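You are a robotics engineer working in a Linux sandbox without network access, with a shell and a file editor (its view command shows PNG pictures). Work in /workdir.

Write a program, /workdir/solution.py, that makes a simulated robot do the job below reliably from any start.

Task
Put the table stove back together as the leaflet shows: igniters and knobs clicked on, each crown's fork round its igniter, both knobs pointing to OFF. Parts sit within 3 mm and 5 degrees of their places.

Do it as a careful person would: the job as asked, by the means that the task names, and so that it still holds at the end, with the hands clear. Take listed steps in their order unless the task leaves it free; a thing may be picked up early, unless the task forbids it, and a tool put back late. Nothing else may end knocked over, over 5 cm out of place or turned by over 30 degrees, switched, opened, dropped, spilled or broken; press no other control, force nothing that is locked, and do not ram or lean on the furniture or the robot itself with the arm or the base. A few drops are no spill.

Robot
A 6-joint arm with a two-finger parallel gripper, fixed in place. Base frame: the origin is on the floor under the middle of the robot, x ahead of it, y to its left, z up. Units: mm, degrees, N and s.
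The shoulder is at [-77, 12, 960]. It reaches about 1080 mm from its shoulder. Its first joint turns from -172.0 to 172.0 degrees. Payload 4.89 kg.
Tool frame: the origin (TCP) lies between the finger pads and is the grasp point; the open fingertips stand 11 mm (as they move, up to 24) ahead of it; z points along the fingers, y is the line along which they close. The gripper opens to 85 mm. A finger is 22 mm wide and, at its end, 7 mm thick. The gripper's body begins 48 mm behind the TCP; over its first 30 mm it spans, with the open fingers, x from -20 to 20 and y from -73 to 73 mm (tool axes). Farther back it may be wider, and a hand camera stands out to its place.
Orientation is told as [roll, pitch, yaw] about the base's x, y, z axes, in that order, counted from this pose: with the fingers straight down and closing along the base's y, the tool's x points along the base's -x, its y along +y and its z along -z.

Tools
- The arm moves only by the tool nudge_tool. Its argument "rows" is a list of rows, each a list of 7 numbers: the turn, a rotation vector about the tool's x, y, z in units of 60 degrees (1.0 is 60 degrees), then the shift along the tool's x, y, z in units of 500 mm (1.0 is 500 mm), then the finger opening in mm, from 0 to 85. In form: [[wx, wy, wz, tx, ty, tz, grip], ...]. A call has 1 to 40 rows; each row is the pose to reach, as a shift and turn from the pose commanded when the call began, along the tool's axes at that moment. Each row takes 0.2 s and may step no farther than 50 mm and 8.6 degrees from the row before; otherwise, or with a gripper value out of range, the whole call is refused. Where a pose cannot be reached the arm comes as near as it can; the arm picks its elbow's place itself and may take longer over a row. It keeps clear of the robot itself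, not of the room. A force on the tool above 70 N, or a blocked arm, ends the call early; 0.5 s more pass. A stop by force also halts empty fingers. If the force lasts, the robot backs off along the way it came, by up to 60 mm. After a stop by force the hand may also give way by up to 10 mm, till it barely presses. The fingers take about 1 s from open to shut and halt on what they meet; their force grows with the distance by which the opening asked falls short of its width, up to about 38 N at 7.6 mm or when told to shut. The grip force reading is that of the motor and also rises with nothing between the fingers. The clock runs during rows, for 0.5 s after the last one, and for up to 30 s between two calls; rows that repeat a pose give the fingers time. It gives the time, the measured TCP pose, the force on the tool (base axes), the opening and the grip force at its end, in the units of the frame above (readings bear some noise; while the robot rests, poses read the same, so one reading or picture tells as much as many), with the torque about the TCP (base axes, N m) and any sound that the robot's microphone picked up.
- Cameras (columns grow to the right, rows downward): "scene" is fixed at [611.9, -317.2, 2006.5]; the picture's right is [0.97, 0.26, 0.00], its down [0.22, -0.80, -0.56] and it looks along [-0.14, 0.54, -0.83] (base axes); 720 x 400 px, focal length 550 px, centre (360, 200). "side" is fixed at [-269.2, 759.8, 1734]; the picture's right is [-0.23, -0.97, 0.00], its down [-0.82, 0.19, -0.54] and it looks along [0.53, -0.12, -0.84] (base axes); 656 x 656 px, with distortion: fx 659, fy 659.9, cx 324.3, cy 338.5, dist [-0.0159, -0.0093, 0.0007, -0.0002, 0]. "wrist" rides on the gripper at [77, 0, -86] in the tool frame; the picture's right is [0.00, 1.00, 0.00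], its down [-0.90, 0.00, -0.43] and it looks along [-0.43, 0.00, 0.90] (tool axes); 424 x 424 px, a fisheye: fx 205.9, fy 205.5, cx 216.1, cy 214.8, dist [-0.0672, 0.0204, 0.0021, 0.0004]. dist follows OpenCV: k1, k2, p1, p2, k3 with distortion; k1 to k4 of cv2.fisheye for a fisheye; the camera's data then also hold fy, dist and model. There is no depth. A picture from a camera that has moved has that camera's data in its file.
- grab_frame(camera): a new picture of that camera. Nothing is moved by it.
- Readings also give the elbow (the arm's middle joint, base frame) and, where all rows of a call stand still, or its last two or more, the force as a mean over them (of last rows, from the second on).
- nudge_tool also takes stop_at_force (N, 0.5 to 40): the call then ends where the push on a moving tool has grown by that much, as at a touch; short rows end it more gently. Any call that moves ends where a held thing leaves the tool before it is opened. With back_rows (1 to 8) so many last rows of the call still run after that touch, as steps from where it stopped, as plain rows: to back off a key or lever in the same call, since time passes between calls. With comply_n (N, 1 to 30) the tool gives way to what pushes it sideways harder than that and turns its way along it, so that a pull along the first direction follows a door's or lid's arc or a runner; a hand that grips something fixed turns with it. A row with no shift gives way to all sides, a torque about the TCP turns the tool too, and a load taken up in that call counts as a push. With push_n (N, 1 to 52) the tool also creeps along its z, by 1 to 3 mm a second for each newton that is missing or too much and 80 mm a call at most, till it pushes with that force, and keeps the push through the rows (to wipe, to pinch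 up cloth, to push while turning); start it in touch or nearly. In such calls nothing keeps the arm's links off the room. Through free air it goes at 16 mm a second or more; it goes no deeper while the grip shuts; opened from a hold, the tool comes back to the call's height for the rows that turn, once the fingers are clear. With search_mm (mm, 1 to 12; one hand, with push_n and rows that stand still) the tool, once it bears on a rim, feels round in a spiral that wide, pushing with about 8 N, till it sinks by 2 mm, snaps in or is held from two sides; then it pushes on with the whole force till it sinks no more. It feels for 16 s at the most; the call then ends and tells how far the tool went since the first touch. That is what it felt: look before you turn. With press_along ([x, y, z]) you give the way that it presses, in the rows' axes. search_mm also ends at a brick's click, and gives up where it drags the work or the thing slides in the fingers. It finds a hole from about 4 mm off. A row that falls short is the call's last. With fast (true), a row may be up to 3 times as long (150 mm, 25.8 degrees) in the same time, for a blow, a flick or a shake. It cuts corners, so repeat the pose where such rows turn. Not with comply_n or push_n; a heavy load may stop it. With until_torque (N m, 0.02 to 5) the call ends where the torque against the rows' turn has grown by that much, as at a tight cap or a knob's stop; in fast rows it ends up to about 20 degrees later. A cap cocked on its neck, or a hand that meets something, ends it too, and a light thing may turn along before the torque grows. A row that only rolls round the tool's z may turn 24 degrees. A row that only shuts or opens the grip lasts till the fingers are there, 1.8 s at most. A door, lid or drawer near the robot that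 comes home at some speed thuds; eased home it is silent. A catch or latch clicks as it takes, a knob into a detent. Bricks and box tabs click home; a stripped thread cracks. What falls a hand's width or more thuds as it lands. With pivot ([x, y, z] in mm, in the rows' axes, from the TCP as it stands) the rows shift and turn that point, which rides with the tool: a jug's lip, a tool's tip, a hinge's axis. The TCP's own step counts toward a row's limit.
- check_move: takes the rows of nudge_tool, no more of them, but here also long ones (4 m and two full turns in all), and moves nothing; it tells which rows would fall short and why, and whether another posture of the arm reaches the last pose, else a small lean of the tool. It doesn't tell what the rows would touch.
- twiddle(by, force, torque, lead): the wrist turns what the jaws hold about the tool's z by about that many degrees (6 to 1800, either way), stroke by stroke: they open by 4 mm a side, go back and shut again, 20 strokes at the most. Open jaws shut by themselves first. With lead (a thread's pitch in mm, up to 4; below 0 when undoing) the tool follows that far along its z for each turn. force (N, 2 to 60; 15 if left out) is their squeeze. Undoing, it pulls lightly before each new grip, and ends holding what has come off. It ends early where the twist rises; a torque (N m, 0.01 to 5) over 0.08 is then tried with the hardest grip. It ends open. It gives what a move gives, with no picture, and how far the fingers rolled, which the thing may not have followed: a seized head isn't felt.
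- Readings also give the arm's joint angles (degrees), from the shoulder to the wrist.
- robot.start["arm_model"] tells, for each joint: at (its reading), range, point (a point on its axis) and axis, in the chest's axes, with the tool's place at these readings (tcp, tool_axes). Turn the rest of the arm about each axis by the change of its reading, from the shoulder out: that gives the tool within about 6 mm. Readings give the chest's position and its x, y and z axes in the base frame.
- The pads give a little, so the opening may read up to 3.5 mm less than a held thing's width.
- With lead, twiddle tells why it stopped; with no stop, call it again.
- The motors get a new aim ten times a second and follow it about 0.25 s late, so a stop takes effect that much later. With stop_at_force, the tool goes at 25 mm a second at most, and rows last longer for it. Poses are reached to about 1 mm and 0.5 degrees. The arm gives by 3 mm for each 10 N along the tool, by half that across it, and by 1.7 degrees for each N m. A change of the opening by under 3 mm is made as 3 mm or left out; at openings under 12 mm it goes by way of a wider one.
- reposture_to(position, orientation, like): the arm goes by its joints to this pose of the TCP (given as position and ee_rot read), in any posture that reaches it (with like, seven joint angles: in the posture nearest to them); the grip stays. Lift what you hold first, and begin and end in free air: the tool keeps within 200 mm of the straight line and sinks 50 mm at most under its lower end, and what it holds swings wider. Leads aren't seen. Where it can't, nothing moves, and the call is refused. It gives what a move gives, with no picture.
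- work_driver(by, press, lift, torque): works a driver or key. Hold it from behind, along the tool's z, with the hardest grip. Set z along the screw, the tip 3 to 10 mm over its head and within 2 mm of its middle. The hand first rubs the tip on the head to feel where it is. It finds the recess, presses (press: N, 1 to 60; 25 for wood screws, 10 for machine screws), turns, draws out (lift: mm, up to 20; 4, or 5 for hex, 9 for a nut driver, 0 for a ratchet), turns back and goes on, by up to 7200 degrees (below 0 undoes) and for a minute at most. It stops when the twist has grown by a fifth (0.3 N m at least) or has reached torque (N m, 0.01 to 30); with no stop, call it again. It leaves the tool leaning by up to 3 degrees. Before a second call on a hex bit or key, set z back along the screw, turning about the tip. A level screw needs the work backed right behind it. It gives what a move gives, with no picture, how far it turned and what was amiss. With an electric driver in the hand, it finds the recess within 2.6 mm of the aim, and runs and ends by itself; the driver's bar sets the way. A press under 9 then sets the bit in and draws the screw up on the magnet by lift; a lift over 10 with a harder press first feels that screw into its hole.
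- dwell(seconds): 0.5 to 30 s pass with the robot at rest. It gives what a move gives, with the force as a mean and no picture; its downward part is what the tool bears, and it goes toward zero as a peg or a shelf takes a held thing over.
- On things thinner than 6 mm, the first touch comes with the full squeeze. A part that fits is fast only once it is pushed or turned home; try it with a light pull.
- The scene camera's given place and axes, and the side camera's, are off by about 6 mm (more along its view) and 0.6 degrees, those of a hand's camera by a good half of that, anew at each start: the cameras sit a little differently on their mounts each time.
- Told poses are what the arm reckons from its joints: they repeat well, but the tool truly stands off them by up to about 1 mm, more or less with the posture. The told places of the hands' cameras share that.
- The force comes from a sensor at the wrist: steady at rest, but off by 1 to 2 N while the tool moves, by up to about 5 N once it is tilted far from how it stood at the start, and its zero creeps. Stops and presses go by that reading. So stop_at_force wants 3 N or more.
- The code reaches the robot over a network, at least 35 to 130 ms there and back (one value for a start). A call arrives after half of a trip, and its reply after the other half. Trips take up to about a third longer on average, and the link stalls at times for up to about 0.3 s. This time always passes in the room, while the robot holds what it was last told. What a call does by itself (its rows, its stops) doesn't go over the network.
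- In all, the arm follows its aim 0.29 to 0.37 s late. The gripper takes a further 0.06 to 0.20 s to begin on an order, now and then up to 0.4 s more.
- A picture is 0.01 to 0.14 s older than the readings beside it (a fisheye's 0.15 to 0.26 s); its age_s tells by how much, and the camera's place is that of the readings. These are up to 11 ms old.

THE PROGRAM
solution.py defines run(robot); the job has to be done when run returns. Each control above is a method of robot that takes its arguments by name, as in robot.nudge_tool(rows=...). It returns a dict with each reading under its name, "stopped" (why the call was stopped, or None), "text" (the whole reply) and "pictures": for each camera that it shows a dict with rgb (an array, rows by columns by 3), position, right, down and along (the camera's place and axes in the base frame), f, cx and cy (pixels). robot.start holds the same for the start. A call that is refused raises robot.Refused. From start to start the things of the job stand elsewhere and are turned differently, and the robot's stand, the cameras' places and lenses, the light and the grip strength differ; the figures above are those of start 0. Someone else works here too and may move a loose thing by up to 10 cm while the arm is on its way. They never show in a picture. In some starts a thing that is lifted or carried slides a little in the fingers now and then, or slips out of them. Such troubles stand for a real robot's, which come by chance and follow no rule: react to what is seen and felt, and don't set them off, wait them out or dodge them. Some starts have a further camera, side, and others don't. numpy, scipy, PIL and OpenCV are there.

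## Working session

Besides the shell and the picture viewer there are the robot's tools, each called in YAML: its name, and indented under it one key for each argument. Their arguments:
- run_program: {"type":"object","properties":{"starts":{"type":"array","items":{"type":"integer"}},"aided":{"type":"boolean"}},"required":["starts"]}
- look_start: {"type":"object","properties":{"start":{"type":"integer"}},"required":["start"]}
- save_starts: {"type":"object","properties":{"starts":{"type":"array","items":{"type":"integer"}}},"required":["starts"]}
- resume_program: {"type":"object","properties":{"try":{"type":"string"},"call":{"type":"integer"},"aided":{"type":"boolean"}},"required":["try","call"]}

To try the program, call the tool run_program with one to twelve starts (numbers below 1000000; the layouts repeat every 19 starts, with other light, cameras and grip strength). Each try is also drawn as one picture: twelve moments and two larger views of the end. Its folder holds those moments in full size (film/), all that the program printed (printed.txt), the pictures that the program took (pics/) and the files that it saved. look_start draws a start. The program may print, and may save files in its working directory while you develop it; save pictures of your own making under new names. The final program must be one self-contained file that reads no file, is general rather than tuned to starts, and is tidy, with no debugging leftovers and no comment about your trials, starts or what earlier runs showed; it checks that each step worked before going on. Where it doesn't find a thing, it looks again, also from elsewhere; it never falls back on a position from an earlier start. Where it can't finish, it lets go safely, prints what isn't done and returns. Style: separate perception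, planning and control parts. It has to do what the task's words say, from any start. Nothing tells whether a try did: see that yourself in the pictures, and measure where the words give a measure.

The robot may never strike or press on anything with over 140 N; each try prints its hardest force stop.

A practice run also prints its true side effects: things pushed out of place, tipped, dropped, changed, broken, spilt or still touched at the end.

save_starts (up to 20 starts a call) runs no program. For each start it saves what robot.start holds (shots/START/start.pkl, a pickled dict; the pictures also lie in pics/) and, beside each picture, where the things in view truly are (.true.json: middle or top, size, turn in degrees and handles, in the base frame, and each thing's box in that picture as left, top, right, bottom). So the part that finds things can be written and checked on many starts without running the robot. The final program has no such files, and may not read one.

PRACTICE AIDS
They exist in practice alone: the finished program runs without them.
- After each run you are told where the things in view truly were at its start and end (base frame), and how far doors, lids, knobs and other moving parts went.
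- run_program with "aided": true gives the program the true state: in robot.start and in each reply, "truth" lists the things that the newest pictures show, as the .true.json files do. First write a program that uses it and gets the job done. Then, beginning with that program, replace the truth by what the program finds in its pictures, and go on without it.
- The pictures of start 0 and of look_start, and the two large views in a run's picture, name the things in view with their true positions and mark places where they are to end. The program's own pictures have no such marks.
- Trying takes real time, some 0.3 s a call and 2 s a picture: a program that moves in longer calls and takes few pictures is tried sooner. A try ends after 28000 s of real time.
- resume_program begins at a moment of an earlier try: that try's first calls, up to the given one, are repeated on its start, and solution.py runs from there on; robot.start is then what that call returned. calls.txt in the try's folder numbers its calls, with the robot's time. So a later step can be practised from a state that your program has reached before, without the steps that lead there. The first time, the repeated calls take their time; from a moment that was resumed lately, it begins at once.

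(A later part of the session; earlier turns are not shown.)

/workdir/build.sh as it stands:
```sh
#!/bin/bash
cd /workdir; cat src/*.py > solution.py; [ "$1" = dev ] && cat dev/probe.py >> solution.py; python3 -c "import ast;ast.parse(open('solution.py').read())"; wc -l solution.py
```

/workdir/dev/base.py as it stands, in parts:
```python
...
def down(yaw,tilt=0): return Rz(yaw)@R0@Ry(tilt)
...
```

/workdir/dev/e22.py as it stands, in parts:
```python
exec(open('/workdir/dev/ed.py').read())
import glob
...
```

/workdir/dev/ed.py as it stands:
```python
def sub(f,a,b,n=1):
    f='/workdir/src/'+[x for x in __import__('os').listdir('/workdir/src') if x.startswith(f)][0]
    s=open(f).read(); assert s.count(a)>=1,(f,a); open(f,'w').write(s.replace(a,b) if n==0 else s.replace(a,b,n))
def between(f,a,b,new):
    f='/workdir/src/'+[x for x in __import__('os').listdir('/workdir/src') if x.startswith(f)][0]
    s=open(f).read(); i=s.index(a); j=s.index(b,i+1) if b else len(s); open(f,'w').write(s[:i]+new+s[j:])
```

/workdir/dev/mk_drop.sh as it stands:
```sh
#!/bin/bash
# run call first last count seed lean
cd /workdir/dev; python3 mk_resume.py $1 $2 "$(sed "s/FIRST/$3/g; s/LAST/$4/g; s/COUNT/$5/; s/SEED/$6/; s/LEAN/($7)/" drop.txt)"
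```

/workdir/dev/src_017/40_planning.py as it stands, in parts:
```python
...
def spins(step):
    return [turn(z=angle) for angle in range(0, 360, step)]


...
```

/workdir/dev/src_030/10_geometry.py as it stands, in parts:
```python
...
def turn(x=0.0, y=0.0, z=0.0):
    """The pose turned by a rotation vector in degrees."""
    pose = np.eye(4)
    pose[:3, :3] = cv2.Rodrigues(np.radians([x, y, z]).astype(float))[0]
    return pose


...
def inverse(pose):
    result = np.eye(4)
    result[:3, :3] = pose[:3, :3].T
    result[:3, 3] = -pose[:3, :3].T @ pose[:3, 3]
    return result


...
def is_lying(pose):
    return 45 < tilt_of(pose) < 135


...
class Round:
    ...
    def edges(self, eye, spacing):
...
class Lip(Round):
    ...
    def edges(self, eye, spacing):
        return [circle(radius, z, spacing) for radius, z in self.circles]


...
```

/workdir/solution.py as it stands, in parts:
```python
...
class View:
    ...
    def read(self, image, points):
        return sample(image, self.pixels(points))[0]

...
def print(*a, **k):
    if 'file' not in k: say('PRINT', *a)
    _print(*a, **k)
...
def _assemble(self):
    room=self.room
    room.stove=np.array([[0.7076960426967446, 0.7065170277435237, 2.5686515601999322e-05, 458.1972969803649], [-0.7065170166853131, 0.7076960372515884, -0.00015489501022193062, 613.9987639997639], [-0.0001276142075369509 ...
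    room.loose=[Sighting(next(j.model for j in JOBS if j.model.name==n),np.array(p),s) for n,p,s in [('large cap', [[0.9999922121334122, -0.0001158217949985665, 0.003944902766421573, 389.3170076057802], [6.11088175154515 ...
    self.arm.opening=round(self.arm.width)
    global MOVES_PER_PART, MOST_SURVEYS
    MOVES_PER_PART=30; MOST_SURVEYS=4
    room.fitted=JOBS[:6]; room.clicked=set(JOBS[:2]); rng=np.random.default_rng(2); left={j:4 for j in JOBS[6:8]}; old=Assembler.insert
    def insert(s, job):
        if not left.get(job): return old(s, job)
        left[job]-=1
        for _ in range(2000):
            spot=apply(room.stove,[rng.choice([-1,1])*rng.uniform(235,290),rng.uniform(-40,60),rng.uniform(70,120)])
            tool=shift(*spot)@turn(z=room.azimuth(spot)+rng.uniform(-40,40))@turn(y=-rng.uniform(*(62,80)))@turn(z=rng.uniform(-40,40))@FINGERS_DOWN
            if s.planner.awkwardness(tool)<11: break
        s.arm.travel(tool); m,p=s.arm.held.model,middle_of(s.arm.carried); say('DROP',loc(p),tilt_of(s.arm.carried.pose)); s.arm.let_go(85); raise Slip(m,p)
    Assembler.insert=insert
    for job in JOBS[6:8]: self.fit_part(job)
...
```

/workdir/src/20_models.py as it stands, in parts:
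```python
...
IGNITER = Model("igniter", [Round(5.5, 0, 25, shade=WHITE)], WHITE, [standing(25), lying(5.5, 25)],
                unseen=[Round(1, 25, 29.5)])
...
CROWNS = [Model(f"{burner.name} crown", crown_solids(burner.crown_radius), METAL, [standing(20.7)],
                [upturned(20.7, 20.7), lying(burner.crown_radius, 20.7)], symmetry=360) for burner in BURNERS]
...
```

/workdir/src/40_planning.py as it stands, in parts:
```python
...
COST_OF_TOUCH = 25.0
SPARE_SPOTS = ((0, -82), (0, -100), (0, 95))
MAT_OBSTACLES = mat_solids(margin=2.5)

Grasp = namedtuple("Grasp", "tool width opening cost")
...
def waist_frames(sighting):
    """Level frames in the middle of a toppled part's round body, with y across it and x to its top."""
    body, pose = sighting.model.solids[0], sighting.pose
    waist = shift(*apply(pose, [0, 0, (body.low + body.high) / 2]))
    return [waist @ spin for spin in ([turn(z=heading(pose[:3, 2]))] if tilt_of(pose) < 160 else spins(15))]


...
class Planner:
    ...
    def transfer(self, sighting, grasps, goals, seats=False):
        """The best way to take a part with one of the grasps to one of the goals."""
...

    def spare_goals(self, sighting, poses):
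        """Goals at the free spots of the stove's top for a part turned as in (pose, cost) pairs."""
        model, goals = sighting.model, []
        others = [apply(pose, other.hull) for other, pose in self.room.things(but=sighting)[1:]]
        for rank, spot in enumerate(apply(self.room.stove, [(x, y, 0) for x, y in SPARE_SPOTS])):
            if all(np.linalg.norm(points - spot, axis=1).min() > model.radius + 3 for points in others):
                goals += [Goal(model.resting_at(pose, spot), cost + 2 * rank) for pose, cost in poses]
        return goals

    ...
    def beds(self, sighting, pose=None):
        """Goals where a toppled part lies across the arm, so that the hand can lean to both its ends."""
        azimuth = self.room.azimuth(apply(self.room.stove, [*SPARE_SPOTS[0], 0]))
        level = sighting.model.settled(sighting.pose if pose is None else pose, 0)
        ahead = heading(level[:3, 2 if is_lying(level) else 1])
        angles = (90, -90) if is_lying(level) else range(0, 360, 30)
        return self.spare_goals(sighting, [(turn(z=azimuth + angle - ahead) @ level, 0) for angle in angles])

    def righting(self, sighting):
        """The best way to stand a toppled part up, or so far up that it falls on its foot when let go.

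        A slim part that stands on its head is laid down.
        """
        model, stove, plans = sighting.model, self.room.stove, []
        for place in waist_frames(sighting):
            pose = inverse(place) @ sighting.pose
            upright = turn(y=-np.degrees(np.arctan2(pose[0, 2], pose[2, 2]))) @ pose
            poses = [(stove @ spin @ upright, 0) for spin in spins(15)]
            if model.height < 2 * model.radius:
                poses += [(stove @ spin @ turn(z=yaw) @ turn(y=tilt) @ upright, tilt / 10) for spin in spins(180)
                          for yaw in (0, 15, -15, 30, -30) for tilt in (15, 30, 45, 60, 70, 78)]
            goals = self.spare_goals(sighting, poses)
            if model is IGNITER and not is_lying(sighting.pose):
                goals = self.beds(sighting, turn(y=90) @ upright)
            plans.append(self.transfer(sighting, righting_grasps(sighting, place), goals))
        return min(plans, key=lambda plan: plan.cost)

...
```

```bash
cd /workdir; cut -c1-170 runs/033_start138/log.txt | grep -v "^  \|^$\|slipped\|picked\|stop_at_force': [34]}" | sed 's/graspcost.*lean/lean/; s/posture.*//; s/large crown at//; s/small crown at//' | head -70
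```

```text
[0 t598] ===== large burner's crown
[5 t607] examine [0, 1] hint 0.62  [-271.3   34.8  -41.6] tilt 0 score 0.62 ERR [-0.2 -0.7  0.7] truetilt 0 dyaw 0.2 12s
[5 t607] plan seats=True cost 0.0 lean 0 
[16 t645] DROP [251.4  56.1  72.8] 75.25724391256472
[24 t662] examine [3, 4] hint 0.90  [235.3  58.4 -25.1] tilt 90 score 0.62 ERR [-0.   0.1  1.1] truetilt 90 dyaw -0.9 axisdot 0.1 14s
[24 t662] plan seats=False cost 10.4 lean 0 
[38 t708] put down  [ -1.2 -75.8  27. ] tilt 90 score 1.00 ERR [-262.2   72.2   53.2] truetilt 90 dyaw 105.7 axisdot 261.1
[43 t718] examine [6, 7] hint 1.00  [ -1.3 -75.6  26.9] tilt 90 score 0.60 ERR [-0.1  0.4  1.1] truetilt 90 dyaw 0.1 axisdot 0.3 11s
[43 t718] plan seats=False cost 5.5 lean 55 
[58 t763] put down  [ -5.7 -80.6  10.7] tilt 0 score 1.00 ERR [ -6.8   0.  -15.1] truetilt 90 dyaw 151.9
[63 t772] examine [9, 10] hint 1.00  [ -5.6 -80.3  10.3] tilt 0 score 0.45 ERR [-0.5  0.1  0.5] truetilt 0 dyaw -0.5 56s
[63 t772] plan seats=True cost 0.5 lean 0 
[74 t828] DROP [-245.1   -1.    96.9] 64.85229565033025
[75 t828]    call {} [-237.6  -12.2  102.7] F [0.3, -0.8, 1.1] w 85.2 heard: thud
[83 t842] examine [12, 13] hint 0.90  [-239.6  -56.1  -41.9] tilt 0 score 0.64 ERR [-0.  -0.4  0.3] truetilt 180 dyaw 174.4 13s
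[91 t866] examine [14, 15] hint 0.64  [-230.   -60.5  -42. ] tilt 180 score 0.72 ERR [  3.7 -10.3   0.3] truetilt 180 dyaw -124.5 15s
[91 t866] plan seats=False cost 18.6 lean 35 
[99 t912] PRINT large burner's crown: the fingers have met something beside the large crown
[107 t924] examine [17, 18] hint 0.90  [-229.9  -60.7  -42. ] tilt 180 score 0.60 ERR [  3.6 -10.5   0.2] truetilt 180 dyaw -127.9 24s
[107 t924] plan seats=False cost 22.6 lean 45 
[115 t971] PRINT large burner's crown: the fingers have met something beside the large crown
[123 t983] examine [20, 21] hint 0.90  [-230.4  -61.1  -41.9] tilt 180 score 0.52 ERR [  4.  -10.4   0.4] truetilt 180 dyaw -136.1 24s
[123 t983] plan seats=False cost 4.1 lean 0 
[137 t1043] put down  [ -1.3 -88.   10.5] tilt 180 score 1.00 ERR [ 147.1 -191.4   52.7] truetilt 180 dyaw 120.5
[142 t1051] examine [23, 24] hint 1.00  [  5.7 -79.2  10.3] tilt 180 score 0.46 ERR [ 0.3 -0.1  0.5] truetilt 180 dyaw 2.1 42s
[142 t1051] plan seats=False cost 15.3 lean 45 
[155 t1108] put down  [  1.  -78.1  36. ] tilt 78 score 1.00 ERR [-2.2  4.  26.2] truetilt 180 dyaw -70.0 axisdot -9.8
[160 t1117] examine [26, 27] hint 1.00  [-41.7 -76.3  10.2] tilt 180 score 0.42 ERR [-0.2  0.4  0.4] truetilt 180 dyaw 1.0 119s
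[166 t1159] examine [28, 29, 30] hint 1.00  [-41.3 -76.6  10.4] tilt 180 score 0.46 ERR [-0.1 -0.   0.6] truetilt 180 dyaw 0.0 78s
[170 t1196] examine [31, 32] hint 0.46  [-41.5 -76.5  10.3] tilt 180 score 0.52 ERR [-0.2  0.2  0.5] truetilt 180 dyaw 0.7 39s
[170 t1196] plan seats=False cost 14.7 lean 50 
[184 t1255] put down  [  1.6 -82.8  36.3] tilt 78 score 1.00 ERR [ 25.9 -34.7  26.5] truetilt 180 dyaw 90.0 axisdot 33.9
[189 t1264] examine [34, 35] hint 1.00  [ -5.5 -80.   34.8] tilt 90 score 0.50 ERR [-1.3 -0.7  0. ] truetilt 90 dyaw -0.2 axisdot 0.4 19s
[189 t1264] plan seats=False cost 5.1 lean 35 
[201 t1312] put down  [  3.9 -85.8  18.8] tilt 15 score 1.00 ERR [  1.4 -11.5 -16. ] truetilt 90 dyaw -15.2
[206 t1321] examine [37, 38] hint 1.00  [  7.  -85.8  10.5] tilt 0 score 0.36 ERR [-0.5 -0.7  0.7] truetilt 0 dyaw -0.7 84s
[212 t1363] examine [39, 40, 41] hint 1.00  [  6.9 -85.7  10.2] tilt 0 score 0.54 ERR [-0.5 -0.6  0.4] truetilt 0 dyaw -1.0 28s
[212 t1363] plan seats=True cost 0.2 lean 0 
[222 t1411] DROP [256.   38.  112.9] 68.86183715278568
[223 t1411]    call {} [257.6  23.9 118.1] F [0.4, -1.0, 0.9] w 85.2 heard: thud
[232 t1428] examine [43, 44] hint 0.90  [247.3  99.7 -41.8] tilt 0 score 0.78 ERR [-0.3 -0.2  0.4] truetilt 0 dyaw 0.1 36s
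[236 t1465] examine [45, 46] hint 0.78  [247.1  99.7 -41.6] tilt 0 score 0.77 ERR [-0.5 -0.1  0.6] truetilt 0 dyaw -0.2 17s
[236 t1465] plan seats=True cost 18.0 lean 35 
[242 t1497] PRINT large burner's crown: the fingers have met something beside the large crown
[247 t1506] examine [48, 49] hint 0.90  [246.9  99.4 -41.9] tilt 0 score 0.66 ERR [-0.8 -0.1  0.3] truetilt 0 dyaw -0.1 15s
[247 t1506] plan seats=True cost 24.0 lean 35 
[253 t1536] PRINT large burner's crown: the fingers have met something beside the large crown
[258 t1545] examine [51, 52] hint 0.90  [247.1  99.6 -41.7] tilt 0 score 0.58 ERR [-0.5 -0.1  0.5] truetilt 0 dyaw -0.3 47s
[258 t1545] plan seats=False cost 4.8 lean 8 
[271 t1600] put down  [  6.3 -82.   10.5] tilt 0 score 1.00 ERR [-299.3   41.5   52.7] truetilt 0 dyaw 51.2
[276 t1609] examine [54, 55] hint 1.00  [  6.7 -82.5  10.2] tilt 0 score 0.36 ERR [-0.4 -0.1  0.4] truetilt 0 dyaw 1.2 114s
[283 t1655] examine [56, 57, 58] hint 1.00  [  4.7 -86.6  10.2] tilt 0 score 0.36 ERR [-4.7 -1.7  0.4] truetilt 0 dyaw -42.6 67s
[283 t1655] plan seats=True cost 0.1 lean 0 
[293 t1704] DROP [249.5  27.1 108.7] 67.57034450412124
[294 t1704]    call {} [253.6  12.  114.7] F [0.6, -0.9, 0.5] w 85.2 heard: thud
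[302 t1719] examine [60, 61] hint 0.90  [388.8  87.1 -31.4] tilt 19 score 0.36 ERR [ 0.9 -0.1 -0.2] truetilt 19 dyaw -0.8 66s
[309 t1762] examine [62, 63, 64] hint 0.90  [388.5  86.5 -31.3] tilt 19 score 0.71 ERR [ 0.3 -0.3 -0.1] truetilt 19 dyaw -1.1 40s
[313 t1800] examine [65, 66] hint 0.71  [388.9  86.4 -31.2] tilt 161 score 0.62 ERR [ 0.4 -0.6 -0. ] truetilt 19 dyaw 177.5 16s
[313 t1800] plan seats=False cost 16.2 lean 45 
[323 t1848]    call {} [162.5 -16.  106.8] F [1.2, -0.5, -0.5] w 0.0 stopped in row 10: the held thing left the tool; the commanded pose is now the measured one
[327 t1858] examine [68, 69] hint 0.90  [94.4 15.9 57.3] tilt 31 score 0.23 ERR [-114.8  247.5   99.6] truetilt 180 dyaw 27.9 112s
[333 t1900] examine [70, 71, 72] hint 0.90  [351.3 -78.8 -41.8] tilt 180 score 0.81 ERR [ 0.1 -1.   0.4] truetilt 180 dyaw 2.9 74s
[338 t1939] examine [73, 74] hint 0.81  [350.4 -78.7 -41.9] tilt 180 score 0.67 ERR [-0.4 -0.3  0.2] truetilt 180 dyaw -1.0 11s
[338 t1939] plan seats=False cost 18.4 lean 35 
[351 t1999] put down  [  -1.8 -101.1   37.7] tilt 77 score 1.00 ERR [-265.5  232.7   79.9] truetilt 180 dyaw 47.6 axisdot -304.7
[356 t2009] examine [76, 77] hint 1.00  [-54.8 -61.1  10.2] tilt 180 score 0.40 ERR [4.3 7.5 0.4] truetilt 180 dyaw 94.9 69s
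[362 t2051] examine [78, 79, 80] hint 1.00  [-52.5 -69.7  10.3] tilt 180 score 0.42 ERR [-0.2 -0.2  0.5] truetilt 180 dyaw 1.4 93s
[366 t2088] examine [81, 82] hint 0.42  [-52.8 -69.8  10.1] tilt 180 score 0.52 ERR [-0.5 -0.1  0.4] truetilt 180 dyaw -2.7 38s
[366 t2088] plan seats=False cost 15.9 lean 50 
[380 t2152] put down  [  0.6 -83.4  36.8] tilt 78 score 1.00 ERR [ 27.7 -47.4  27. ] truetilt 180 dyaw -177.6 axisdot 46.3
```

```bash
cd /workdir && sed -n '/^\[380 /,$p' runs/033_start138/log.txt | grep -E "put down|DROP|PRINT|SEATED|inserted|=====|survey|plan" | cut -c1-110 | head -24; ./build.sh; awk 'length>120' solution.py | wc -l; python3 - <<'EOF'
import ast,re,collections
src=open('/workdir/solution.py').read(); t=ast.parse(src)
names=[n.name for n in ast.walk(t) if isinstance(n,(ast.FunctionDef,ast.ClassDef))]+[x.id for n in t.body if isinstance(n,ast.Assign) for tg in n.targets for x in ast.walk(tg) if isinstance(x,ast.Name)]
print('unused',[n for n in set(names) if len(re.findall(r'\b'+n+r'\b',src))<2])
EOF
grep -nE "open\(|pickle|truth|start [0-9]|trial|debug" solution.py | head; cp -r src dev/src_034
```

```text
[380 t2152] put down large crown at [  0.6 -83.4  36.8] tilt 78 score 1.00 ERR [ 27.7 -47.4  27. ] truetilt 18
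[389 t2197] plan seats=False cost 6.7 graspcost 0.0 open 70 lean 50 posture [745.   37.3] took 0.7
[402 t2255] put down large crown at [  6.1 -83.5  10.9] tilt 0 score 1.00 ERR [-41.5 -26.4 -18.8] truetilt 90 
[414 t2311] plan seats=True cost 0.2 graspcost 0.0 open 74 lean 0 posture [549.5  58.1] took 0.2
[427 t2359] inserted True [-0.2 -0.5  0.4]
[433 t2369] SEATED large crown at [-100.3   28.8   27.2] tilt 0 score 0.64 ERR [-0.4  0.2  0.3] truetilt 0 dya
[433 t2369] ===== small burner's crown
[438 t2378] plan seats=True cost 0.1 graspcost 0.0 open 62 lean 0 posture [634.8  19.8] took 0.2
[448 t2413] DROP [-275.7  -12.8   70.9] 78.18236888212691
[449 t2414] PRINT small burner's crown: the small crown has slipped out of the fingers
[466 t2452] plan seats=False cost 18.2 graspcost 0.0 open 58 lean 35 posture [731.1  70. ] took 19.8
[481 t2517] put down small crown at [  0.1 -96.9  35.1] tilt 78 score 1.00 ERR [ 130.6 -215.6   77.2] truetilt
[496 t2605] plan seats=False cost 15.1 graspcost 0.0 open 58 lean 50 posture [678.4 -27.8] took 29.6
[510 t2664] put down small crown at [  2.5 -81.7  32.9] tilt 78 score 1.00 ERR [ 42.  -20.6  23. ] truetilt 18
[547 t2880] survey 0 24 mats True leaflet True
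[614 t3240] survey 1 22 mats True leaflet True
[667 t3499] survey 2 24 mats True leaflet True
[702 t3777] PRINT Stopped: no small crown was found. Not fitted: small burner's crown, large burner's cap, sma
2153 solution.py
0
unused ['run']
```

```bash
cd /workdir && python3 - <<'EOF'
exec(open('/workdir/dev/ed.py').read())
sub('40','''SPARE_SPOTS = ((0, -82), (0, -100), (0, 95))
''','''SPARE_SPOTS = ((0, -82), (0, -100), (0, 95))
ROLLING_SPOTS = ((0, -45), (0, -60))
''')
sub('40','''    def spare_goals(self, sighting, poses):
''','''    def spare_goals(self, sighting, poses, spots=SPARE_SPOTS):
''')
sub('40','for x, y in SPARE_SPOTS])):','for x, y in spots])):')
between('40','''        A slim part that stands on its head is laid down.''','''            plans.append(self.transfer(sighting, righting_grasps''','''        An igniter or a crown that stands on its head is laid down, the crown far from the stove's edges.
        """
        model, stove, plans = sighting.model, self.room.stove, []

        def tipped(pose, tilts):
            return [(stove @ spin @ turn(z=yaw) @ turn(y=tilt) @ pose, tilt / 10)
                    for spin, yaw, tilt in product(spins(180), (0, 15, -15, 30, -30), tilts)]

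        for place in waist_frames(sighting):
            pose = inverse(place) @ sighting.pose
            upright = turn(y=-np.degrees(np.arctan2(pose[0, 2], pose[2, 2]))) @ pose
            poses = [(stove @ spin @ upright, 0) for spin in spins(15)]
            if model.height < 2 * model.radius:
                poses += tipped(upright, (15, 30, 45, 55) if model in CROWNS else (15, 30, 45, 60, 70, 78))
            goals = self.spare_goals(sighting, poses)
            if model is IGNITER and not is_lying(sighting.pose):
                goals = self.beds(sighting, turn(y=90) @ upright)
            if model in CROWNS and not is_lying(sighting.pose):
                goals += self.spare_goals(sighting, tipped(upright, (90,)), ROLLING_SPOTS)
''')
EOF
sed -n '/def righting(self/,/return min(plans/p' src/40_planning.py | head -8
sed -i 's/MOST_SURVEYS=4/MOST_SURVEYS=0/' dev/drop.txt; dev/mk_drop.sh 030_start138 267 6 8 2 2 "64,80"
```

```text
    def righting(self, sighting):
        """The best way to stand a toppled part up, or so far up that it falls on its foot when let go.

        An igniter or a crown that stands on its head is laid down, the crown far from the stove's edges.
        """
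        model, stove, plans = sighting.model, self.room.stove, []

        def tipped(pose, tilts):
2236 solution.py
```

resume_program:
  try: "030_start138"
  call: 267
  aided: true

```text
start 138: the program ran to its end; ended at 1480 s after 269 calls; force stops 0; side effects: none; picture: runs/034_start138/film.png
truly, at the start (base frame, mm): table stove middle [458.0, 614.0, 778.0], turned -45.0 degrees; drip ring middle [115.0, 851.0, 754.0], turned -45.0 degrees; mixer tube middle [225.0, 762.0, 761.0], turned -45.0 degrees; large burner crown middle [291.0, 831.0, 758.0], turned -9.0 degrees; large burner cap middle [390.0, 938.0, 756.0], turned 64.0 degrees; pan support middle [238.0, 973.0, 777.0], turned -45.0 degrees; drip ring middle [702.0, 235.0, 754.0], turned 88.0 degrees; mixer tube middle [605.0, 390.0, 761.0], turned 149.0 degrees; small burner crown middle [655.0, 429.0, 758.0], turned -45.0 degrees; small burner cap middle [753.0, 527.0, 756.0], turned -45.0 degrees; pan support middle [895.0, 411.0, 775.0], turned -144.0 degrees; igniter middle [207.0, 816.0, 753.0], turned 98.0 degrees; stove knob middle [177.0, 721.0, 761.0], turned -80.0 degrees; igniter middle [682.0, 500.0, 753.0], turned 67.0 degrees; stove knob middle [492.0, 340.0, 758.0], turned -133.0 degrees; blue drying board middle [723.0, 370.0, 748.0], turned -45.0 degrees
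truly, at the end (base frame, mm): table stove middle [458.0, 614.0, 778.0], turned -45.0 degrees; drip ring middle [553.0, 568.0, 806.0], turned -90.0 degrees; mixer tube middle [554.0, 568.0, 818.0], turned -68.0 degrees; large burner crown middle [408.0, 705.0, 827.0], turned -46.0 degrees; large burner cap middle [390.0, 938.0, 756.0], turned 64.0 degrees; pan support middle [238.0, 973.0, 777.0], turned -45.0 degrees; drip ring middle [412.0, 709.0, 806.0], turned 131.0 degrees; mixer tube middle [412.0, 709.0, 818.0], turned -83.0 degrees; small burner crown middle [548.0, 561.0, 827.0], turned -45.0 degrees; small burner cap middle [753.0, 527.0, 756.0], turned -45.0 degrees; pan support middle [895.0, 411.0, 775.0], turned -144.0 degrees; igniter middle [387.0, 684.0, 819.0], turned -143.0 degrees; stove knob middle [177.0, 721.0, 761.0], turned -80.0 degrees; igniter middle [528.0, 542.0, 819.0], turned -129.0 degrees; stove knob middle [492.0, 340.0, 758.0], turned -133.0 degrees; table stove leaflet middle [782.0, 793.0, 873.0], turned -36.0 degrees
large burner's crown: the large crown has slipped out of the fingers
large burner's crown: the large crown has slipped out of the fingers
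large burner's crown: the fingers have met something beside the large crown
small burner's crown: the small crown has slipped out of the fingers
small burner's crown: the small crown has slipped out of the fingers
The stove is assembled.
```

```bash
cd /workdir; grep -E "put down|DROP|PRINT|SEATED|=====|survey|plan|examine" runs/034_start138/log.txt | grep -v slipped | sed -E 's/graspcost.*lean/lean/; s/posture.*//; s/(large|small) crown at//; s/examine \[[0-9, ]*\] hint [0-9.]*/ex/; s/^\[([0-9]*) t[0-9]*\]/\1/; s/(put down.*tilt [0-9]*) score.*/\1/; s/ERR \[[^]]*\]//; s/  */ /g' | cut -c1-100 | head -60
```

```text
0 ===== large burner's crown
5 ex [-271.3 34.8 -41.6] tilt 0 score 0.66 truetilt 0 dyaw 0.2 12s
5 plan seats=True cost 0.0 lean 0 
16 DROP [251.4 56.2 71.2] 75.87204324398725
24 ex [237.9 59.7 -24.9] tilt 90 score 0.67 truetilt 90 dyaw -0.9 axisdot -0.1 13s
24 plan seats=False cost 10.4 lean 0 
38 put down [ -1.4 -76.4 27.2] tilt 90
43 ex [ -1.1 -76.4 26.8] tilt 90 score 0.61 truetilt 90 dyaw 0.2 axisdot 0.4 11s
43 plan seats=False cost 5.4 lean 55 
58 put down [ -5.8 -80.6 10.7] tilt 0
63 ex [ -5.8 -80.5 10.4] tilt 0 score 0.49 truetilt 0 dyaw -0.4 55s
63 plan seats=True cost 0.5 lean 0 
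74 DROP [-245.2 -0.3 97.6] 66.61290891192445
83 ex [-227.5 -56.4 -42. ] tilt 180 score 0.66 truetilt 180 dyaw -150.5 13s
91 ex [-227.4 -55.3 -42. ] tilt 180 score 0.69 truetilt 180 dyaw -140.5 14s
91 plan seats=False cost 14.9 lean 35 
98 PRINT large burner's crown: the fingers have met something beside the large crown
106 ex [-238.6 -51.2 -41.9] tilt 180 score 0.57 truetilt 180 dyaw -2.2 25s
106 plan seats=False cost 2.9 lean 0 
120 put down [ 4.3 -77.3 10.3] tilt 180
125 ex [ 4.5 -77.3 10.3] tilt 180 score 0.47 truetilt 180 dyaw 0.9 36s
125 plan seats=False cost 14.5 lean 45 
139 put down [ 1.1 -42.7 34.4] tilt 90
144 ex [24.2 -7.9 28.3] tilt 93 score 0.50 truetilt 90 dyaw 13.2 axisdot 1.8 40s
148 ex [22.3 -7.3 26.6] tilt 90 score 0.46 truetilt 90 dyaw -0.2 axisdot -0.1 57s
148 plan seats=False cost 5.5 lean 45 
161 put down [ 1.5 -75.6 17.1] tilt 15
166 ex [ 6.4 -78.5 10.4] tilt 0 score 0.36 truetilt 0 dyaw -34.0 41s
172 ex [ 3.5 -76.2 10.3] tilt 0 score 0.50 truetilt 0 dyaw 0.3 28s
172 plan seats=True cost 1.3 lean 0 
191 SEATED [-100.3 28.9 27.2] tilt 0 score 0.65 truetilt 0 dyaw 0.5
191 ===== small burner's crown
196 ex [269.9 9.1 -42. ] tilt 0 score 0.74 truetilt 0 dyaw 0.1 11s
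196 plan seats=True cost 0.1 lean 0 
206 DROP [256. 40.7 112.6] 70.16359513614209
214 ex [222.8 95.2 -41.8] tilt 0 score 0.73 truetilt 0 dyaw -0.2 14s
222 ex [222.8 95. -42. ] tilt 0 score 0.77 truetilt 0 dyaw -0.0 15s
222 plan seats=True cost 9.7 lean 0 
234 DROP [250.2 27. 107.7] 69.67497863648971
243 ex [366.3 -45. -42. ] tilt 0 score 0.69 truetilt 0 dyaw 0.5 23s
249 ex [366.4 -44.8 -42.1] tilt 0 score 0.75 truetilt 0 dyaw -0.1 11s
249 plan seats=True cost 0.0 lean 0 
268 SEATED [100.5 26. 26.8] tilt 0 score 0.60 truetilt 0 dyaw 0.3
268 PRINT The stove is assembled.
```

```bash
cd /workdir && ./build.sh && awk 'length>120' solution.py | wc -l && grep -c "probe\|_assemble" solution.py; rm -rf dev/src_034; cp -r src dev/src_035; md5sum solution.py
```

```text
2160 solution.py
0
0
8f7706d4dfdc8fa7ee7e6a69733a08de  solution.py
```

run_program:
  starts: [140,141,142,143,144,145,146,147,148,149]

```text
start 140: the program ran to its end; ended at 1082 s after 498 calls; force stops 0; side effects: none; picture: runs/035_start140/film.png
truly, at the start (base frame, mm): table stove middle [387.0, 472.0, 778.0], turned -45.0 degrees; drip ring middle [44.0, 709.0, 754.0], turned -45.0 degrees; mixer tube middle [154.0, 621.0, 761.0], turned -45.0 degrees; large burner crown middle [205.0, 672.0, 758.0], turned -45.0 degrees; large burner cap middle [315.0, 762.0, 756.0], turned 65.0 degrees; pan support middle [192.0, 863.0, 777.0], turned 42.0 degrees; drip ring middle [615.0, 86.0, 754.0], turned -162.0 degrees; mixer tube middle [496.0, 244.0, 761.0], turned 112.0 degrees; small burner crown middle [585.0, 288.0, 758.0], turned -45.0 degrees; small burner cap middle [656.0, 443.0, 752.0], turned 110.0 degrees; pan support middle [827.0, 322.0, 775.0], turned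 -139.0 degrees; igniter middle [260.0, 660.0, 753.0], turned 45.0 degrees; stove knob middle [109.0, 542.0, 761.0], turned 99.0 degrees; igniter middle [685.0, 383.0, 753.0], turned 5.0 degrees; stove knob middle [476.0, 168.0, 761.0], turned -148.0 degrees; grey drying board middle [143.0, 738.0, 748.0], turned -45.0 degrees
truly, at the end (base frame, mm): table stove middle [387.0, 472.0, 778.0], turned -45.0 degrees; drip ring middle [483.0, 426.0, 806.0], turned -90.0 degrees; mixer tube middle [341.0, 567.0, 818.0], turned -36.0 degrees; large burner crown middle [337.0, 564.0, 827.0], turned -45.0 degrees; large burner cap middle [342.0, 568.0, 840.0], turned 65.0 degrees; pan support middle [341.0, 568.0, 829.0], turned 45.0 degrees; drip ring middle [341.0, 567.0, 806.0], turned -100.0 degrees; mixer tube middle [483.0, 426.0, 818.0], turned 172.0 degrees; small burner crown middle [477.0, 420.0, 827.0], turned -45.0 degrees; small burner cap middle [482.0, 427.0, 840.0], turned 143.0 degrees; pan support middle [483.0, 427.0, 829.0], turned -135.0 degrees; igniter middle [457.0, 401.0, 819.0], turned -141.0 degrees; stove knob middle [254.0, 481.0, 814.0], turned -45.0 degrees; igniter middle [316.0, 542.0, 819.0], turned -161.0 degrees; stove knob middle [396.0, 339.0, 814.0], turned -45.0 degrees; blue drying board middle [653.0, 229.0, 748.0], turned -45.0 degrees
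The stove is assembled.

start 141: the program ran to its end; ended at 1139 s after 500 calls; force stops 0; side effects: none; picture: runs/035_start141/film.png
truly, at the start (base frame, mm): table stove middle [493.0, 508.0, 778.0], turned -45.0 degrees; drip ring middle [150.0, 745.0, 754.0], turned -45.0 degrees; mixer tube middle [385.0, 725.0, 761.0], turned -30.0 degrees; large burner crown middle [281.0, 696.0, 758.0], turned -51.0 degrees; large burner cap middle [468.0, 806.0, 753.0], turned -170.0 degrees; pan support middle [273.0, 867.0, 777.0], turned -45.0 degrees; drip ring middle [730.0, 165.0, 754.0], turned -45.0 degrees; mixer tube middle [643.0, 213.0, 761.0], turned -175.0 degrees; small burner crown middle [691.0, 323.0, 758.0], turned -45.0 degrees; small burner cap middle [798.0, 446.0, 756.0], turned 172.0 degrees; pan support middle [885.0, 301.0, 777.0], turned -99.0 degrees; igniter middle [345.0, 767.0, 753.0], turned 93.0 degrees; stove knob middle [233.0, 610.0, 761.0], turned 136.0 degrees; igniter middle [712.0, 376.0, 753.0], turned 131.0 degrees; stove knob middle [559.0, 229.0, 761.0], turned -92.0 degrees; blue drying board middle [759.0, 264.0, 748.0], turned -45.0 degrees
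truly, at the end (base frame, mm): table stove middle [493.0, 508.0, 778.0], turned -45.0 degrees; drip ring middle [589.0, 462.0, 806.0], turned -90.0 degrees; mixer tube middle [590.0, 462.0, 818.0], turned -127.0 degrees; large burner crown middle [443.0, 599.0, 827.0], turned -45.0 degrees; large burner cap middle [447.0, 603.0, 840.0], turned 174.0 degrees; pan support middle [589.0, 462.0, 829.0], turned -45.0 degrees; drip ring middle [448.0, 603.0, 806.0], turned -15.0 degrees; mixer tube middle [447.0, 603.0, 818.0], turned -116.0 degrees; small burner crown middle [583.0, 456.0, 827.0], turned -45.0 degrees; small burner cap middle [588.0, 462.0, 840.0], turned -173.0 degrees; pan support middle [448.0, 603.0, 829.0], turned -45.0 degrees; igniter middle [422.0, 578.0, 819.0], turned -118.0 degrees; stove knob middle [360.0, 516.0, 814.0], turned -45.0 degrees; igniter middle [563.0, 436.0, 819.0], turned -161.0 degrees; stove knob middle [502.0, 375.0, 814.0], turned -45.0 degrees; blue drying board middle [759.0, 264.0, 748.0], turned -45.0 degrees
large burner's mixer tube: the mixer tube is no longer where it was seen
The stove is assembled.

start 142: the program ran to its end; ended at 1057 s after 491 calls; force stops 0; side effects: none; picture: runs/035_start142/film.png
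truly, at the start (base frame, mm): table stove middle [387.0, 543.0, 778.0], turned -45.0 degrees; drip ring middle [44.0, 780.0, 754.0], turned -45.0 degrees; mixer tube middle [154.0, 692.0, 761.0], turned -45.0 degrees; large burner crown middle [205.0, 743.0, 758.0], turned -45.0 degrees; large burner cap middle [344.0, 859.0, 753.0], turned -177.0 degrees; pan support middle [167.0, 902.0, 777.0], turned -45.0 degrees; drip ring middle [602.0, 163.0, 754.0], turned -96.0 degrees; mixer tube middle [536.0, 310.0, 761.0], turned -45.0 degrees; small burner crown middle [585.0, 359.0, 758.0], turned -45.0 degrees; small burner cap middle [672.0, 472.0, 756.0], turned -151.0 degrees; pan support middle [843.0, 292.0, 775.0], turned -74.0 degrees; igniter middle [275.0, 783.0, 753.0], turned -86.0 degrees; stove knob middle [142.0, 553.0, 753.0], turned -38.0 degrees; igniter middle [586.0, 422.0, 753.0], turned -26.0 degrees; stove knob middle [510.0, 262.0, 761.0], turned -131.0 degrees; grey drying board middle [143.0, 808.0, 748.0], turned -45.0 degrees
truly, at the end (base frame, mm): table stove middle [387.0, 543.0, 778.0], turned -45.0 degrees; drip ring middle [483.0, 498.0, 806.0], turned -90.0 degrees; mixer tube middle [482.0, 497.0, 818.0], turned -67.0 degrees; large burner crown middle [337.0, 635.0, 827.0], turned -46.0 degrees; large burner cap middle [342.0, 639.0, 840.0], turned 169.0 degrees; pan support middle [483.0, 497.0, 829.0], turned -45.0 degrees; drip ring middle [341.0, 638.0, 806.0], turned -31.0 degrees; mixer tube middle [341.0, 638.0, 818.0], turned 8.0 degrees; small burner crown middle [476.0, 491.0, 827.0], turned -46.0 degrees; small burner cap middle [483.0, 498.0, 840.0], turned -136.0 degrees; pan support middle [342.0, 639.0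, 829.0], turned -45.0 degrees; igniter middle [316.0, 613.0, 819.0], turned -163.0 degrees; stove knob middle [254.0, 552.0, 814.0], turned -45.0 degrees; igniter middle [457.0, 472.0, 819.0], turned -126.0 degrees; stove knob middle [396.0, 410.0, 814.0], turned -45.0 degrees; blue drying board middle [653.0, 299.0, 748.0], turned -45.0 degrees
The stove is assembled.

start 143: the program ran to its end; ended at 1002 s after 456 calls; force stops 0; side effects: none; picture: runs/035_start143/film.png
truly, at the start (base frame, mm): table stove middle [485.0, 523.0, 778.0], turned 50.0 degrees; drip ring middle [150.0, 745.0, 754.0], turned -45.0 degrees; mixer tube middle [241.0, 654.0, 761.0], turned 79.0 degrees; large burner crown middle [311.0, 707.0, 758.0], turned -45.0 degrees; large burner cap middle [430.0, 810.0, 756.0], turned 135.0 degrees; pan support middle [273.0, 867.0, 777.0], turned -45.0 degrees; drip ring middle [717.0, 187.0, 754.0], turned -41.0 degrees; mixer tube middle [561.0, 296.0, 753.0], turned -165.0 degrees; small burner crown middle [691.0, 323.0, 758.0], turned -45.0 degrees; small burner cap middle [763.0, 451.0, 756.0], turned -9.0 degrees; pan support middle [902.0, 394.0, 775.0], turned 35.0 degrees; igniter middle [315.0, 605.0, 745.0], turned -113.0 degrees; stove knob middle [206.0, 593.0, 761.0], turned -71.0 degrees; igniter middle [738.0, 378.0, 762.0], turned -45.0 degrees; stove knob middle [557.0, 212.0, 759.0], turned -129.0 degrees; grey drying board middle [249.0, 773.0, 748.0], turned -45.0 degrees
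truly, at the end (base frame, mm): table stove middle [485.0, 523.0, 778.0], turned 50.0 degrees; drip ring middle [522.0, 622.0, 806.0], turned -85.0 degrees; mixer tube middle [394.0, 469.0, 818.0], turned 27.0 degrees; large burner crown middle [398.0, 466.0, 827.0], turned 49.0 degrees; large burner cap middle [394.0, 469.0, 840.0], turned 110.0 degrees; pan support middle [522.0, 623.0, 829.0], turned -40.0 degrees; drip ring middle [394.0, 469.0, 806.0], turned -3.0 degrees; mixer tube middle [523.0, 622.0, 818.0], turned -176.0 degrees; small burner crown middle [529.0, 616.0, 827.0], turned 50.0 degrees; small burner cap middle [522.0, 622.0, 840.0], turned -20.0 degrees; pan support middle [393.0, 469.0, 829.0], turned 50.0 degrees; igniter middle [550.0, 599.0, 819.0], turned 77.0 degrees; stove knob middle [488.0, 390.0, 814.0], turned 50.0 degrees; igniter middle [421.0, 446.0, 819.0], turned -85.0 degrees; stove knob middle [616.0, 543.0, 814.0], turned 50.0 degrees; table stove leaflet middle [787.0, 750.0, 873.0], turned -47.0 degrees
small burner's mixer tube: the mixer tube has slipped out of the fingers
The stove is assembled.

start 144: the program ran to its end; ended at 960 s after 438 calls; force stops 0; side effects: none; picture: runs/035_start144/film.png
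truly, at the start (base frame, mm): table stove middle [529.0, 543.0, 778.0], turned -45.0 degrees; drip ring middle [186.0, 780.0, 754.0], turned -45.0 degrees; mixer tube middle [296.0, 692.0, 761.0], turned -45.0 degrees; large burner crown middle [346.0, 742.0, 758.0], turned -45.0 degrees; large burner cap middle [442.0, 838.0, 756.0], turned -45.0 degrees; pan support middle [308.0, 902.0, 777.0], turned -45.0 degrees; drip ring middle [737.0, 184.0, 754.0], turned -124.0 degrees; mixer tube middle [677.0, 310.0, 761.0], turned -45.0 degrees; small burner crown middle [726.0, 359.0, 758.0], turned -45.0 degrees; small burner cap middle [815.0, 429.0, 756.0], turned -112.0 degrees; pan support middle [921.0, 320.0, 777.0], turned -107.0 degrees; igniter middle [399.0, 788.0, 762.0], turned -45.0 degrees; stove knob middle [247.0, 651.0, 761.0], turned -80.0 degrees; igniter middle [782.0, 492.0, 751.0], turned 173.0 degrees; stove knob middle [616.0, 258.0, 761.0], turned -145.0 degrees
truly, at the end (base frame, mm): table stove middle [529.0, 543.0, 778.0], turned -45.0 degrees; drip ring middle [625.0, 497.0, 806.0], turned -76.0 degrees; mixer tube middle [624.0, 497.0, 818.0], turned -83.0 degrees; large burner crown middle [478.0, 634.0, 827.0], turned -45.0 degrees; large burner cap middle [483.0, 638.0, 840.0], turned -60.0 degrees; pan support middle [625.0, 498.0, 829.0], turned -45.0 degrees; drip ring middle [483.0, 638.0, 806.0], turned -75.0 degrees; mixer tube middle [483.0, 638.0, 818.0], turned -38.0 degrees; small burner crown middle [618.0, 491.0, 827.0], turned -46.0 degrees; small burner cap middle [624.0, 497.0, 840.0], turned -97.0 degrees; pan support middle [483.0, 639.0, 829.0], turned -45.0 degrees; igniter middle [457.0, 613.0, 819.0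], turned -59.0 degrees; stove knob middle [396.0, 552.0, 814.0], turned -45.0 degrees; igniter middle [599.0, 471.0, 819.0], turned -143.0 degrees; stove knob middle [537.0, 410.0, 814.0], turned -45.0 degrees; blue drying board middle [794.0, 299.0, 748.0], turned -45.0 degrees
The stove is assembled.

start 145: the program ran to its end; ended at 1168 s after 529 calls; force stops 0; side effects: none; picture: runs/035_start145/film.png
truly, at the start (base frame, mm): table stove middle [423.0, 578.0, 778.0], turned -45.0 degrees; drip ring middle [80.0, 815.0, 754.0], turned -45.0 degrees; mixer tube middle [189.0, 727.0, 761.0], turned -45.0 degrees; large burner crown middle [268.0, 797.0, 758.0], turned -53.0 degrees; large burner cap middle [336.0, 873.0, 756.0], turned -45.0 degrees; pan support middle [249.0, 990.0, 777.0], turned 35.0 degrees; drip ring middle [633.0, 209.0, 754.0], turned 45.0 degrees; mixer tube middle [571.0, 345.0, 761.0], turned -45.0 degrees; small burner crown middle [620.0, 394.0, 758.0], turned -45.0 degrees; small burner cap middle [730.0, 473.0, 756.0], turned -21.0 degrees; pan support middle [805.0, 358.0, 777.0], turned 31.0 degrees; igniter middle [419.0, 853.0, 745.0], turned 125.0 degrees; stove knob middle [170.0, 672.0, 761.0], turned 35.0 degrees; igniter middle [654.0, 458.0, 753.0], turned -26.0 degrees; stove knob middle [530.0, 297.0, 761.0], turned -10.0 degrees
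truly, at the end (base frame, mm): table stove middle [423.0, 579.0, 778.0], turned -45.0 degrees; drip ring middle [518.0, 533.0, 806.0], turned -90.0 degrees; mixer tube middle [518.0, 533.0, 818.0], turned -67.0 degrees; large burner crown middle [372.0, 670.0, 827.0], turned -46.0 degrees; large burner cap middle [376.0, 674.0, 840.0], turned -85.0 degrees; pan support middle [519.0, 533.0, 829.0], turned 45.0 degrees; drip ring middle [377.0, 674.0, 806.0], turned 90.0 degrees; mixer tube middle [377.0, 674.0, 818.0], turned 8.0 degrees; small burner crown middle [512.0, 526.0, 827.0], turned -45.0 degrees; small burner cap middle [518.0, 532.0, 840.0], turned 24.0 degrees; pan support middle [376.0, 674.0, 829.0], turned 45.0 degrees; igniter middle [493.0, 507.0, 819.0], turned -53.0 degrees; stove knob middle [431.0, 446.0, 814.0], turned -45.0 degrees; igniter middle [351.0, 648.0, 819.0], turned -140.0 degrees; stove knob middle [290.0, 587.0, 814.0], turned -45.0 degrees; blue drying board middle [688.0, 335.0, 748.0], turned -45.0 degrees
large burner's cap: the large cap is no longer where it was seen
large burner's cap: the large cap has slipped out of the fingers
The stove is assembled.

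start 146: the program ran to its end; ended at 1081 s after 495 calls; force stops 0; side effects: none; picture: runs/035_start146/film.png
truly, at the start (base frame, mm): table stove middle [423.0, 508.0, 778.0], turned -45.0 degrees; drip ring middle [80.0, 745.0, 754.0], turned -45.0 degrees; mixer tube middle [265.0, 780.0, 761.0], turned -27.0 degrees; large burner crown middle [240.0, 707.0, 758.0], turned -45.0 degrees; large burner cap middle [364.0, 827.0, 756.0], turned 41.0 degrees; pan support middle [202.0, 867.0, 777.0], turned -45.0 degrees; drip ring middle [692.0, 169.0, 754.0], turned -123.0 degrees; mixer tube middle [572.0, 265.0, 761.0], turned -177.0 degrees; small burner crown middle [620.0, 323.0, 758.0], turned -45.0 degrees; small burner cap middle [718.0, 421.0, 756.0], turned -45.0 degrees; pan support middle [798.0, 337.0, 777.0], turned -136.0 degrees; igniter middle [210.0, 638.0, 753.0], turned 63.0 degrees; stove knob middle [414.0, 769.0, 753.0], turned 143.0 degrees; igniter middle [686.0, 452.0, 753.0], turned 119.0 degrees; stove knob middle [530.0, 226.0, 761.0], turned -10.0 degrees; blue drying board middle [688.0, 264.0, 748.0], turned -45.0 degrees
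truly, at the end (base frame, mm): table stove middle [423.0, 508.0, 778.0], turned -45.0 degrees; drip ring middle [519.0, 462.0, 806.0], turned -90.0 degrees; mixer tube middle [518.0, 462.0, 818.0], turned -83.0 degrees; large burner crown middle [372.0, 599.0, 827.0], turned -45.0 degrees; large burner cap middle [377.0, 604.0, 840.0], turned 11.0 degrees; pan support middle [519.0, 462.0, 829.0], turned -45.0 degrees; drip ring middle [377.0, 603.0, 806.0], turned -75.0 degrees; mixer tube middle [377.0, 603.0, 818.0], turned -118.0 degrees; small burner crown middle [512.0, 456.0, 827.0], turned -45.0 degrees; small burner cap middle [518.0, 462.0, 840.0], turned -15.0 degrees; pan support middle [377.0, 603.0, 829.0], turned -135.0 degrees; igniter middle [493.0, 436.0, 819.0], turned -112.0 degrees; stove knob middle [431.0, 375.0, 814.0], turned -45.0 degrees; igniter middle [351.0, 578.0, 819.0], turned -108.0 degrees; stove knob middle [290.0, 516.0, 814.0], turned -45.0 degrees; blue drying board middle [688.0, 264.0, 748.0], turned -45.0 degrees
The stove is assembled.

start 147: the program ran to its end; ended at 1082 s after 492 calls; force stops 0; side effects: none; picture: runs/035_start147/film.png
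truly, at the start (base frame, mm): table stove middle [458.0, 472.0, 778.0], turned -45.0 degrees; drip ring middle [115.0, 709.0, 754.0], turned -45.0 degrees; mixer tube middle [225.0, 621.0, 761.0], turned -45.0 degrees; large burner crown middle [276.0, 672.0, 758.0], turned -45.0 degrees; large burner cap middle [345.0, 750.0, 756.0], turned -172.0 degrees; pan support middle [237.0, 832.0, 777.0], turned -45.0 degrees; drip ring middle [687.0, 84.0, 754.0], turned -130.0 degrees; mixer tube middle [636.0, 211.0, 761.0], turned -87.0 degrees; small burner crown middle [655.0, 288.0, 758.0], turned -45.0 degrees; small burner cap middle [716.0, 380.0, 756.0], turned -140.0 degrees; pan support middle [915.0, 235.0, 775.0], turned -24.0 degrees; stove knob middle [163.0, 593.0, 761.0], turned 135.0 degrees; igniter middle [746.0, 323.0, 753.0], turned 55.0 degrees; stove knob middle [548.0, 150.0, 759.0], turned 173.0 degrees; blue drying board middle [723.0, 229.0, 748.0], turned -45.0 degrees
truly, at the end (base frame, mm): table stove middle [458.0, 472.0, 778.0], turned -45.0 degrees; drip ring middle [554.0, 427.0, 806.0], turned -90.0 degrees; mixer tube middle [553.0, 426.0, 818.0], turned -84.0 degrees; large burner crown middle [408.0, 563.0, 827.0], turned -46.0 degrees; large burner cap middle [412.0, 567.0, 840.0], turned 143.0 degrees; pan support middle [553.0, 427.0, 829.0], turned -45.0 degrees; drip ring middle [412.0, 567.0, 806.0], turned -82.0 degrees; mixer tube middle [412.0, 568.0, 818.0], turned -42.0 degrees; small burner crown middle [547.0, 421.0, 827.0], turned -45.0 degrees; small burner cap middle [554.0, 427.0, 840.0], turned -110.0 degrees; pan support middle [413.0, 568.0, 829.0], turned 45.0 degrees; igniter middle [528.0, 401.0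, 819.0], turned -126.0 degrees; stove knob middle [325.0, 481.0, 814.0], turned -45.0 degrees; igniter middle [387.0, 542.0, 819.0], turned -120.0 degrees; stove knob middle [467.0, 339.0, 814.0], turned -45.0 degrees; blue drying board middle [723.0, 229.0, 748.0], turned -45.0 degrees
The stove is assembled.

start 148: the program ran to its end; ended at 1008 s after 450 calls; force stops 0; side effects: none; picture: runs/035_start148/film.png
truly, at the start (base frame, mm): table stove middle [558.0, 160.0, 778.0], turned -90.0 degrees; drip ring middle [483.0, 570.0, 754.0], turned -90.0 degrees; mixer tube middle [489.0, 403.0, 761.0], turned 101.0 degrees; large burner crown middle [570.0, 430.0, 758.0], turned -90.0 degrees; large burner cap middle [740.0, 369.0, 752.0], turned -76.0 degrees; pan support middle [713.0, 557.0, 777.0], turned 175.0 degrees; drip ring middle [483.0, -250.0, 754.0], turned -90.0 degrees; mixer tube middle [498.0, -110.0, 761.0], turned -90.0 degrees; small burner crown middle [567.0, -110.0, 758.0], turned -90.0 degrees; small burner cap middle [693.0, -114.0, 756.0], turned 125.0 degrees; pan support middle [711.0, -267.0, 777.0], turned 101.0 degrees; igniter middle [648.0, 411.0, 753.0], turned 27.0 degrees; stove knob middle [396.0, 440.0, 760.0], turned -45.0 degrees; igniter middle [639.0, -105.0, 762.0], turned -90.0 degrees; stove knob middle [388.0, -67.0, 758.0], turned 35.0 degrees
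truly, at the end (base frame, mm): table stove middle [558.0, 160.0, 778.0], turned -90.0 degrees; drip ring middle [592.0, 60.0, 806.0], turned -148.0 degrees; mixer tube middle [592.0, 260.0, 818.0], turned 52.0 degrees; large burner crown middle [587.0, 259.0, 827.0], turned -90.0 degrees; large burner cap middle [592.0, 260.0, 840.0], turned -135.0 degrees; pan support middle [593.0, 61.0, 829.0], turned -180.0 degrees; drip ring middle [592.0, 259.0, 806.0], turned -35.0 degrees; mixer tube middle [593.0, 60.0, 818.0], turned -76.0 degrees; small burner crown middle [585.0, 61.0, 827.0], turned -91.0 degrees; small burner cap middle [593.0, 60.0, 840.0], turned 125.0 degrees; pan support middle [593.0, 259.0, 829.0], turned 90.0 degrees; igniter middle [557.0, 60.0, 819.0], turned 157.0 degrees; stove knob middle [470.0, 60.0, 814.0], turned -90.0 degrees; igniter middle [557.0, 260.0, 819.0], turned -61.0 degrees; stove knob middle [470.0, 260.0, 814.0], turned -90.0 degrees; blue drying board middle [573.0, -200.0, 748.0], turned -90.0 degrees
The stove is assembled.

start 149: the program ran to its end; ended at 1231 s after 535 calls; force stops 0; side effects: none; picture: runs/035_start149/film.png
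truly, at the start (base frame, mm): table stove middle [387.0, 614.0, 778.0], turned -45.0 degrees; drip ring middle [45.0, 851.0, 754.0], turned -45.0 degrees; mixer tube middle [154.0, 762.0, 761.0], turned -45.0 degrees; large burner crown middle [205.0, 813.0, 758.0], turned -45.0 degrees; large burner cap middle [324.0, 908.0, 756.0], turned -66.0 degrees; pan support middle [167.0, 973.0, 777.0], turned -45.0 degrees; drip ring middle [587.0, 255.0, 754.0], turned -139.0 degrees; mixer tube middle [536.0, 380.0, 761.0], turned -45.0 degrees; small burner crown middle [618.0, 416.0, 758.0], turned 127.0 degrees; small burner cap middle [682.0, 527.0, 756.0], turned -45.0 degrees; pan support middle [844.0, 418.0, 774.0], turned -73.0 degrees; igniter middle [226.0, 888.0, 753.0], turned -32.0 degrees; stove knob middle [94.0, 704.0, 761.0], turned 32.0 degrees; igniter middle [711.0, 470.0, 753.0], turned 19.0 degrees; stove knob middle [562.0, 455.0, 761.0], turned -39.0 degrees; blue drying board middle [653.0, 370.0, 748.0], turned -45.0 degrees
truly, at the end (base frame, mm): table stove middle [387.0, 614.0, 778.0], turned -45.0 degrees; drip ring middle [483.0, 568.0, 806.0], turned -75.0 degrees; mixer tube middle [483.0, 568.0, 818.0], turned -67.0 degrees; large burner crown middle [337.0, 705.0, 827.0], turned -45.0 degrees; large burner cap middle [342.0, 710.0, 840.0], turned -51.0 degrees; pan support middle [483.0, 568.0, 829.0], turned -45.0 degrees; drip ring middle [342.0, 709.0, 806.0], turned -90.0 degrees; mixer tube middle [341.0, 709.0, 818.0], turned 17.0 degrees; small burner crown middle [477.0, 562.0, 827.0], turned -45.0 degrees; small burner cap middle [483.0, 568.0, 840.0], turned -30.0 degrees; pan support middle [341.0, 710.0, 829.0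], turned -45.0 degrees; igniter middle [457.0, 542.0, 819.0], turned -140.0 degrees; stove knob middle [255.0, 622.0, 814.0], turned -45.0 degrees; igniter middle [316.0, 684.0, 819.0], turned -162.0 degrees; stove knob middle [396.0, 481.0, 814.0], turned -45.0 degrees; blue drying board middle [653.0, 370.0, 748.0], turned -45.0 degrees
large burner's drip ring: the drip ring has slipped out of the fingers
large burner's mixer tube: the mixer tube has slipped out of the fingers
small burner's mixer tube: the mixer tube has slipped out of the fingers
The stove is assembled.
```

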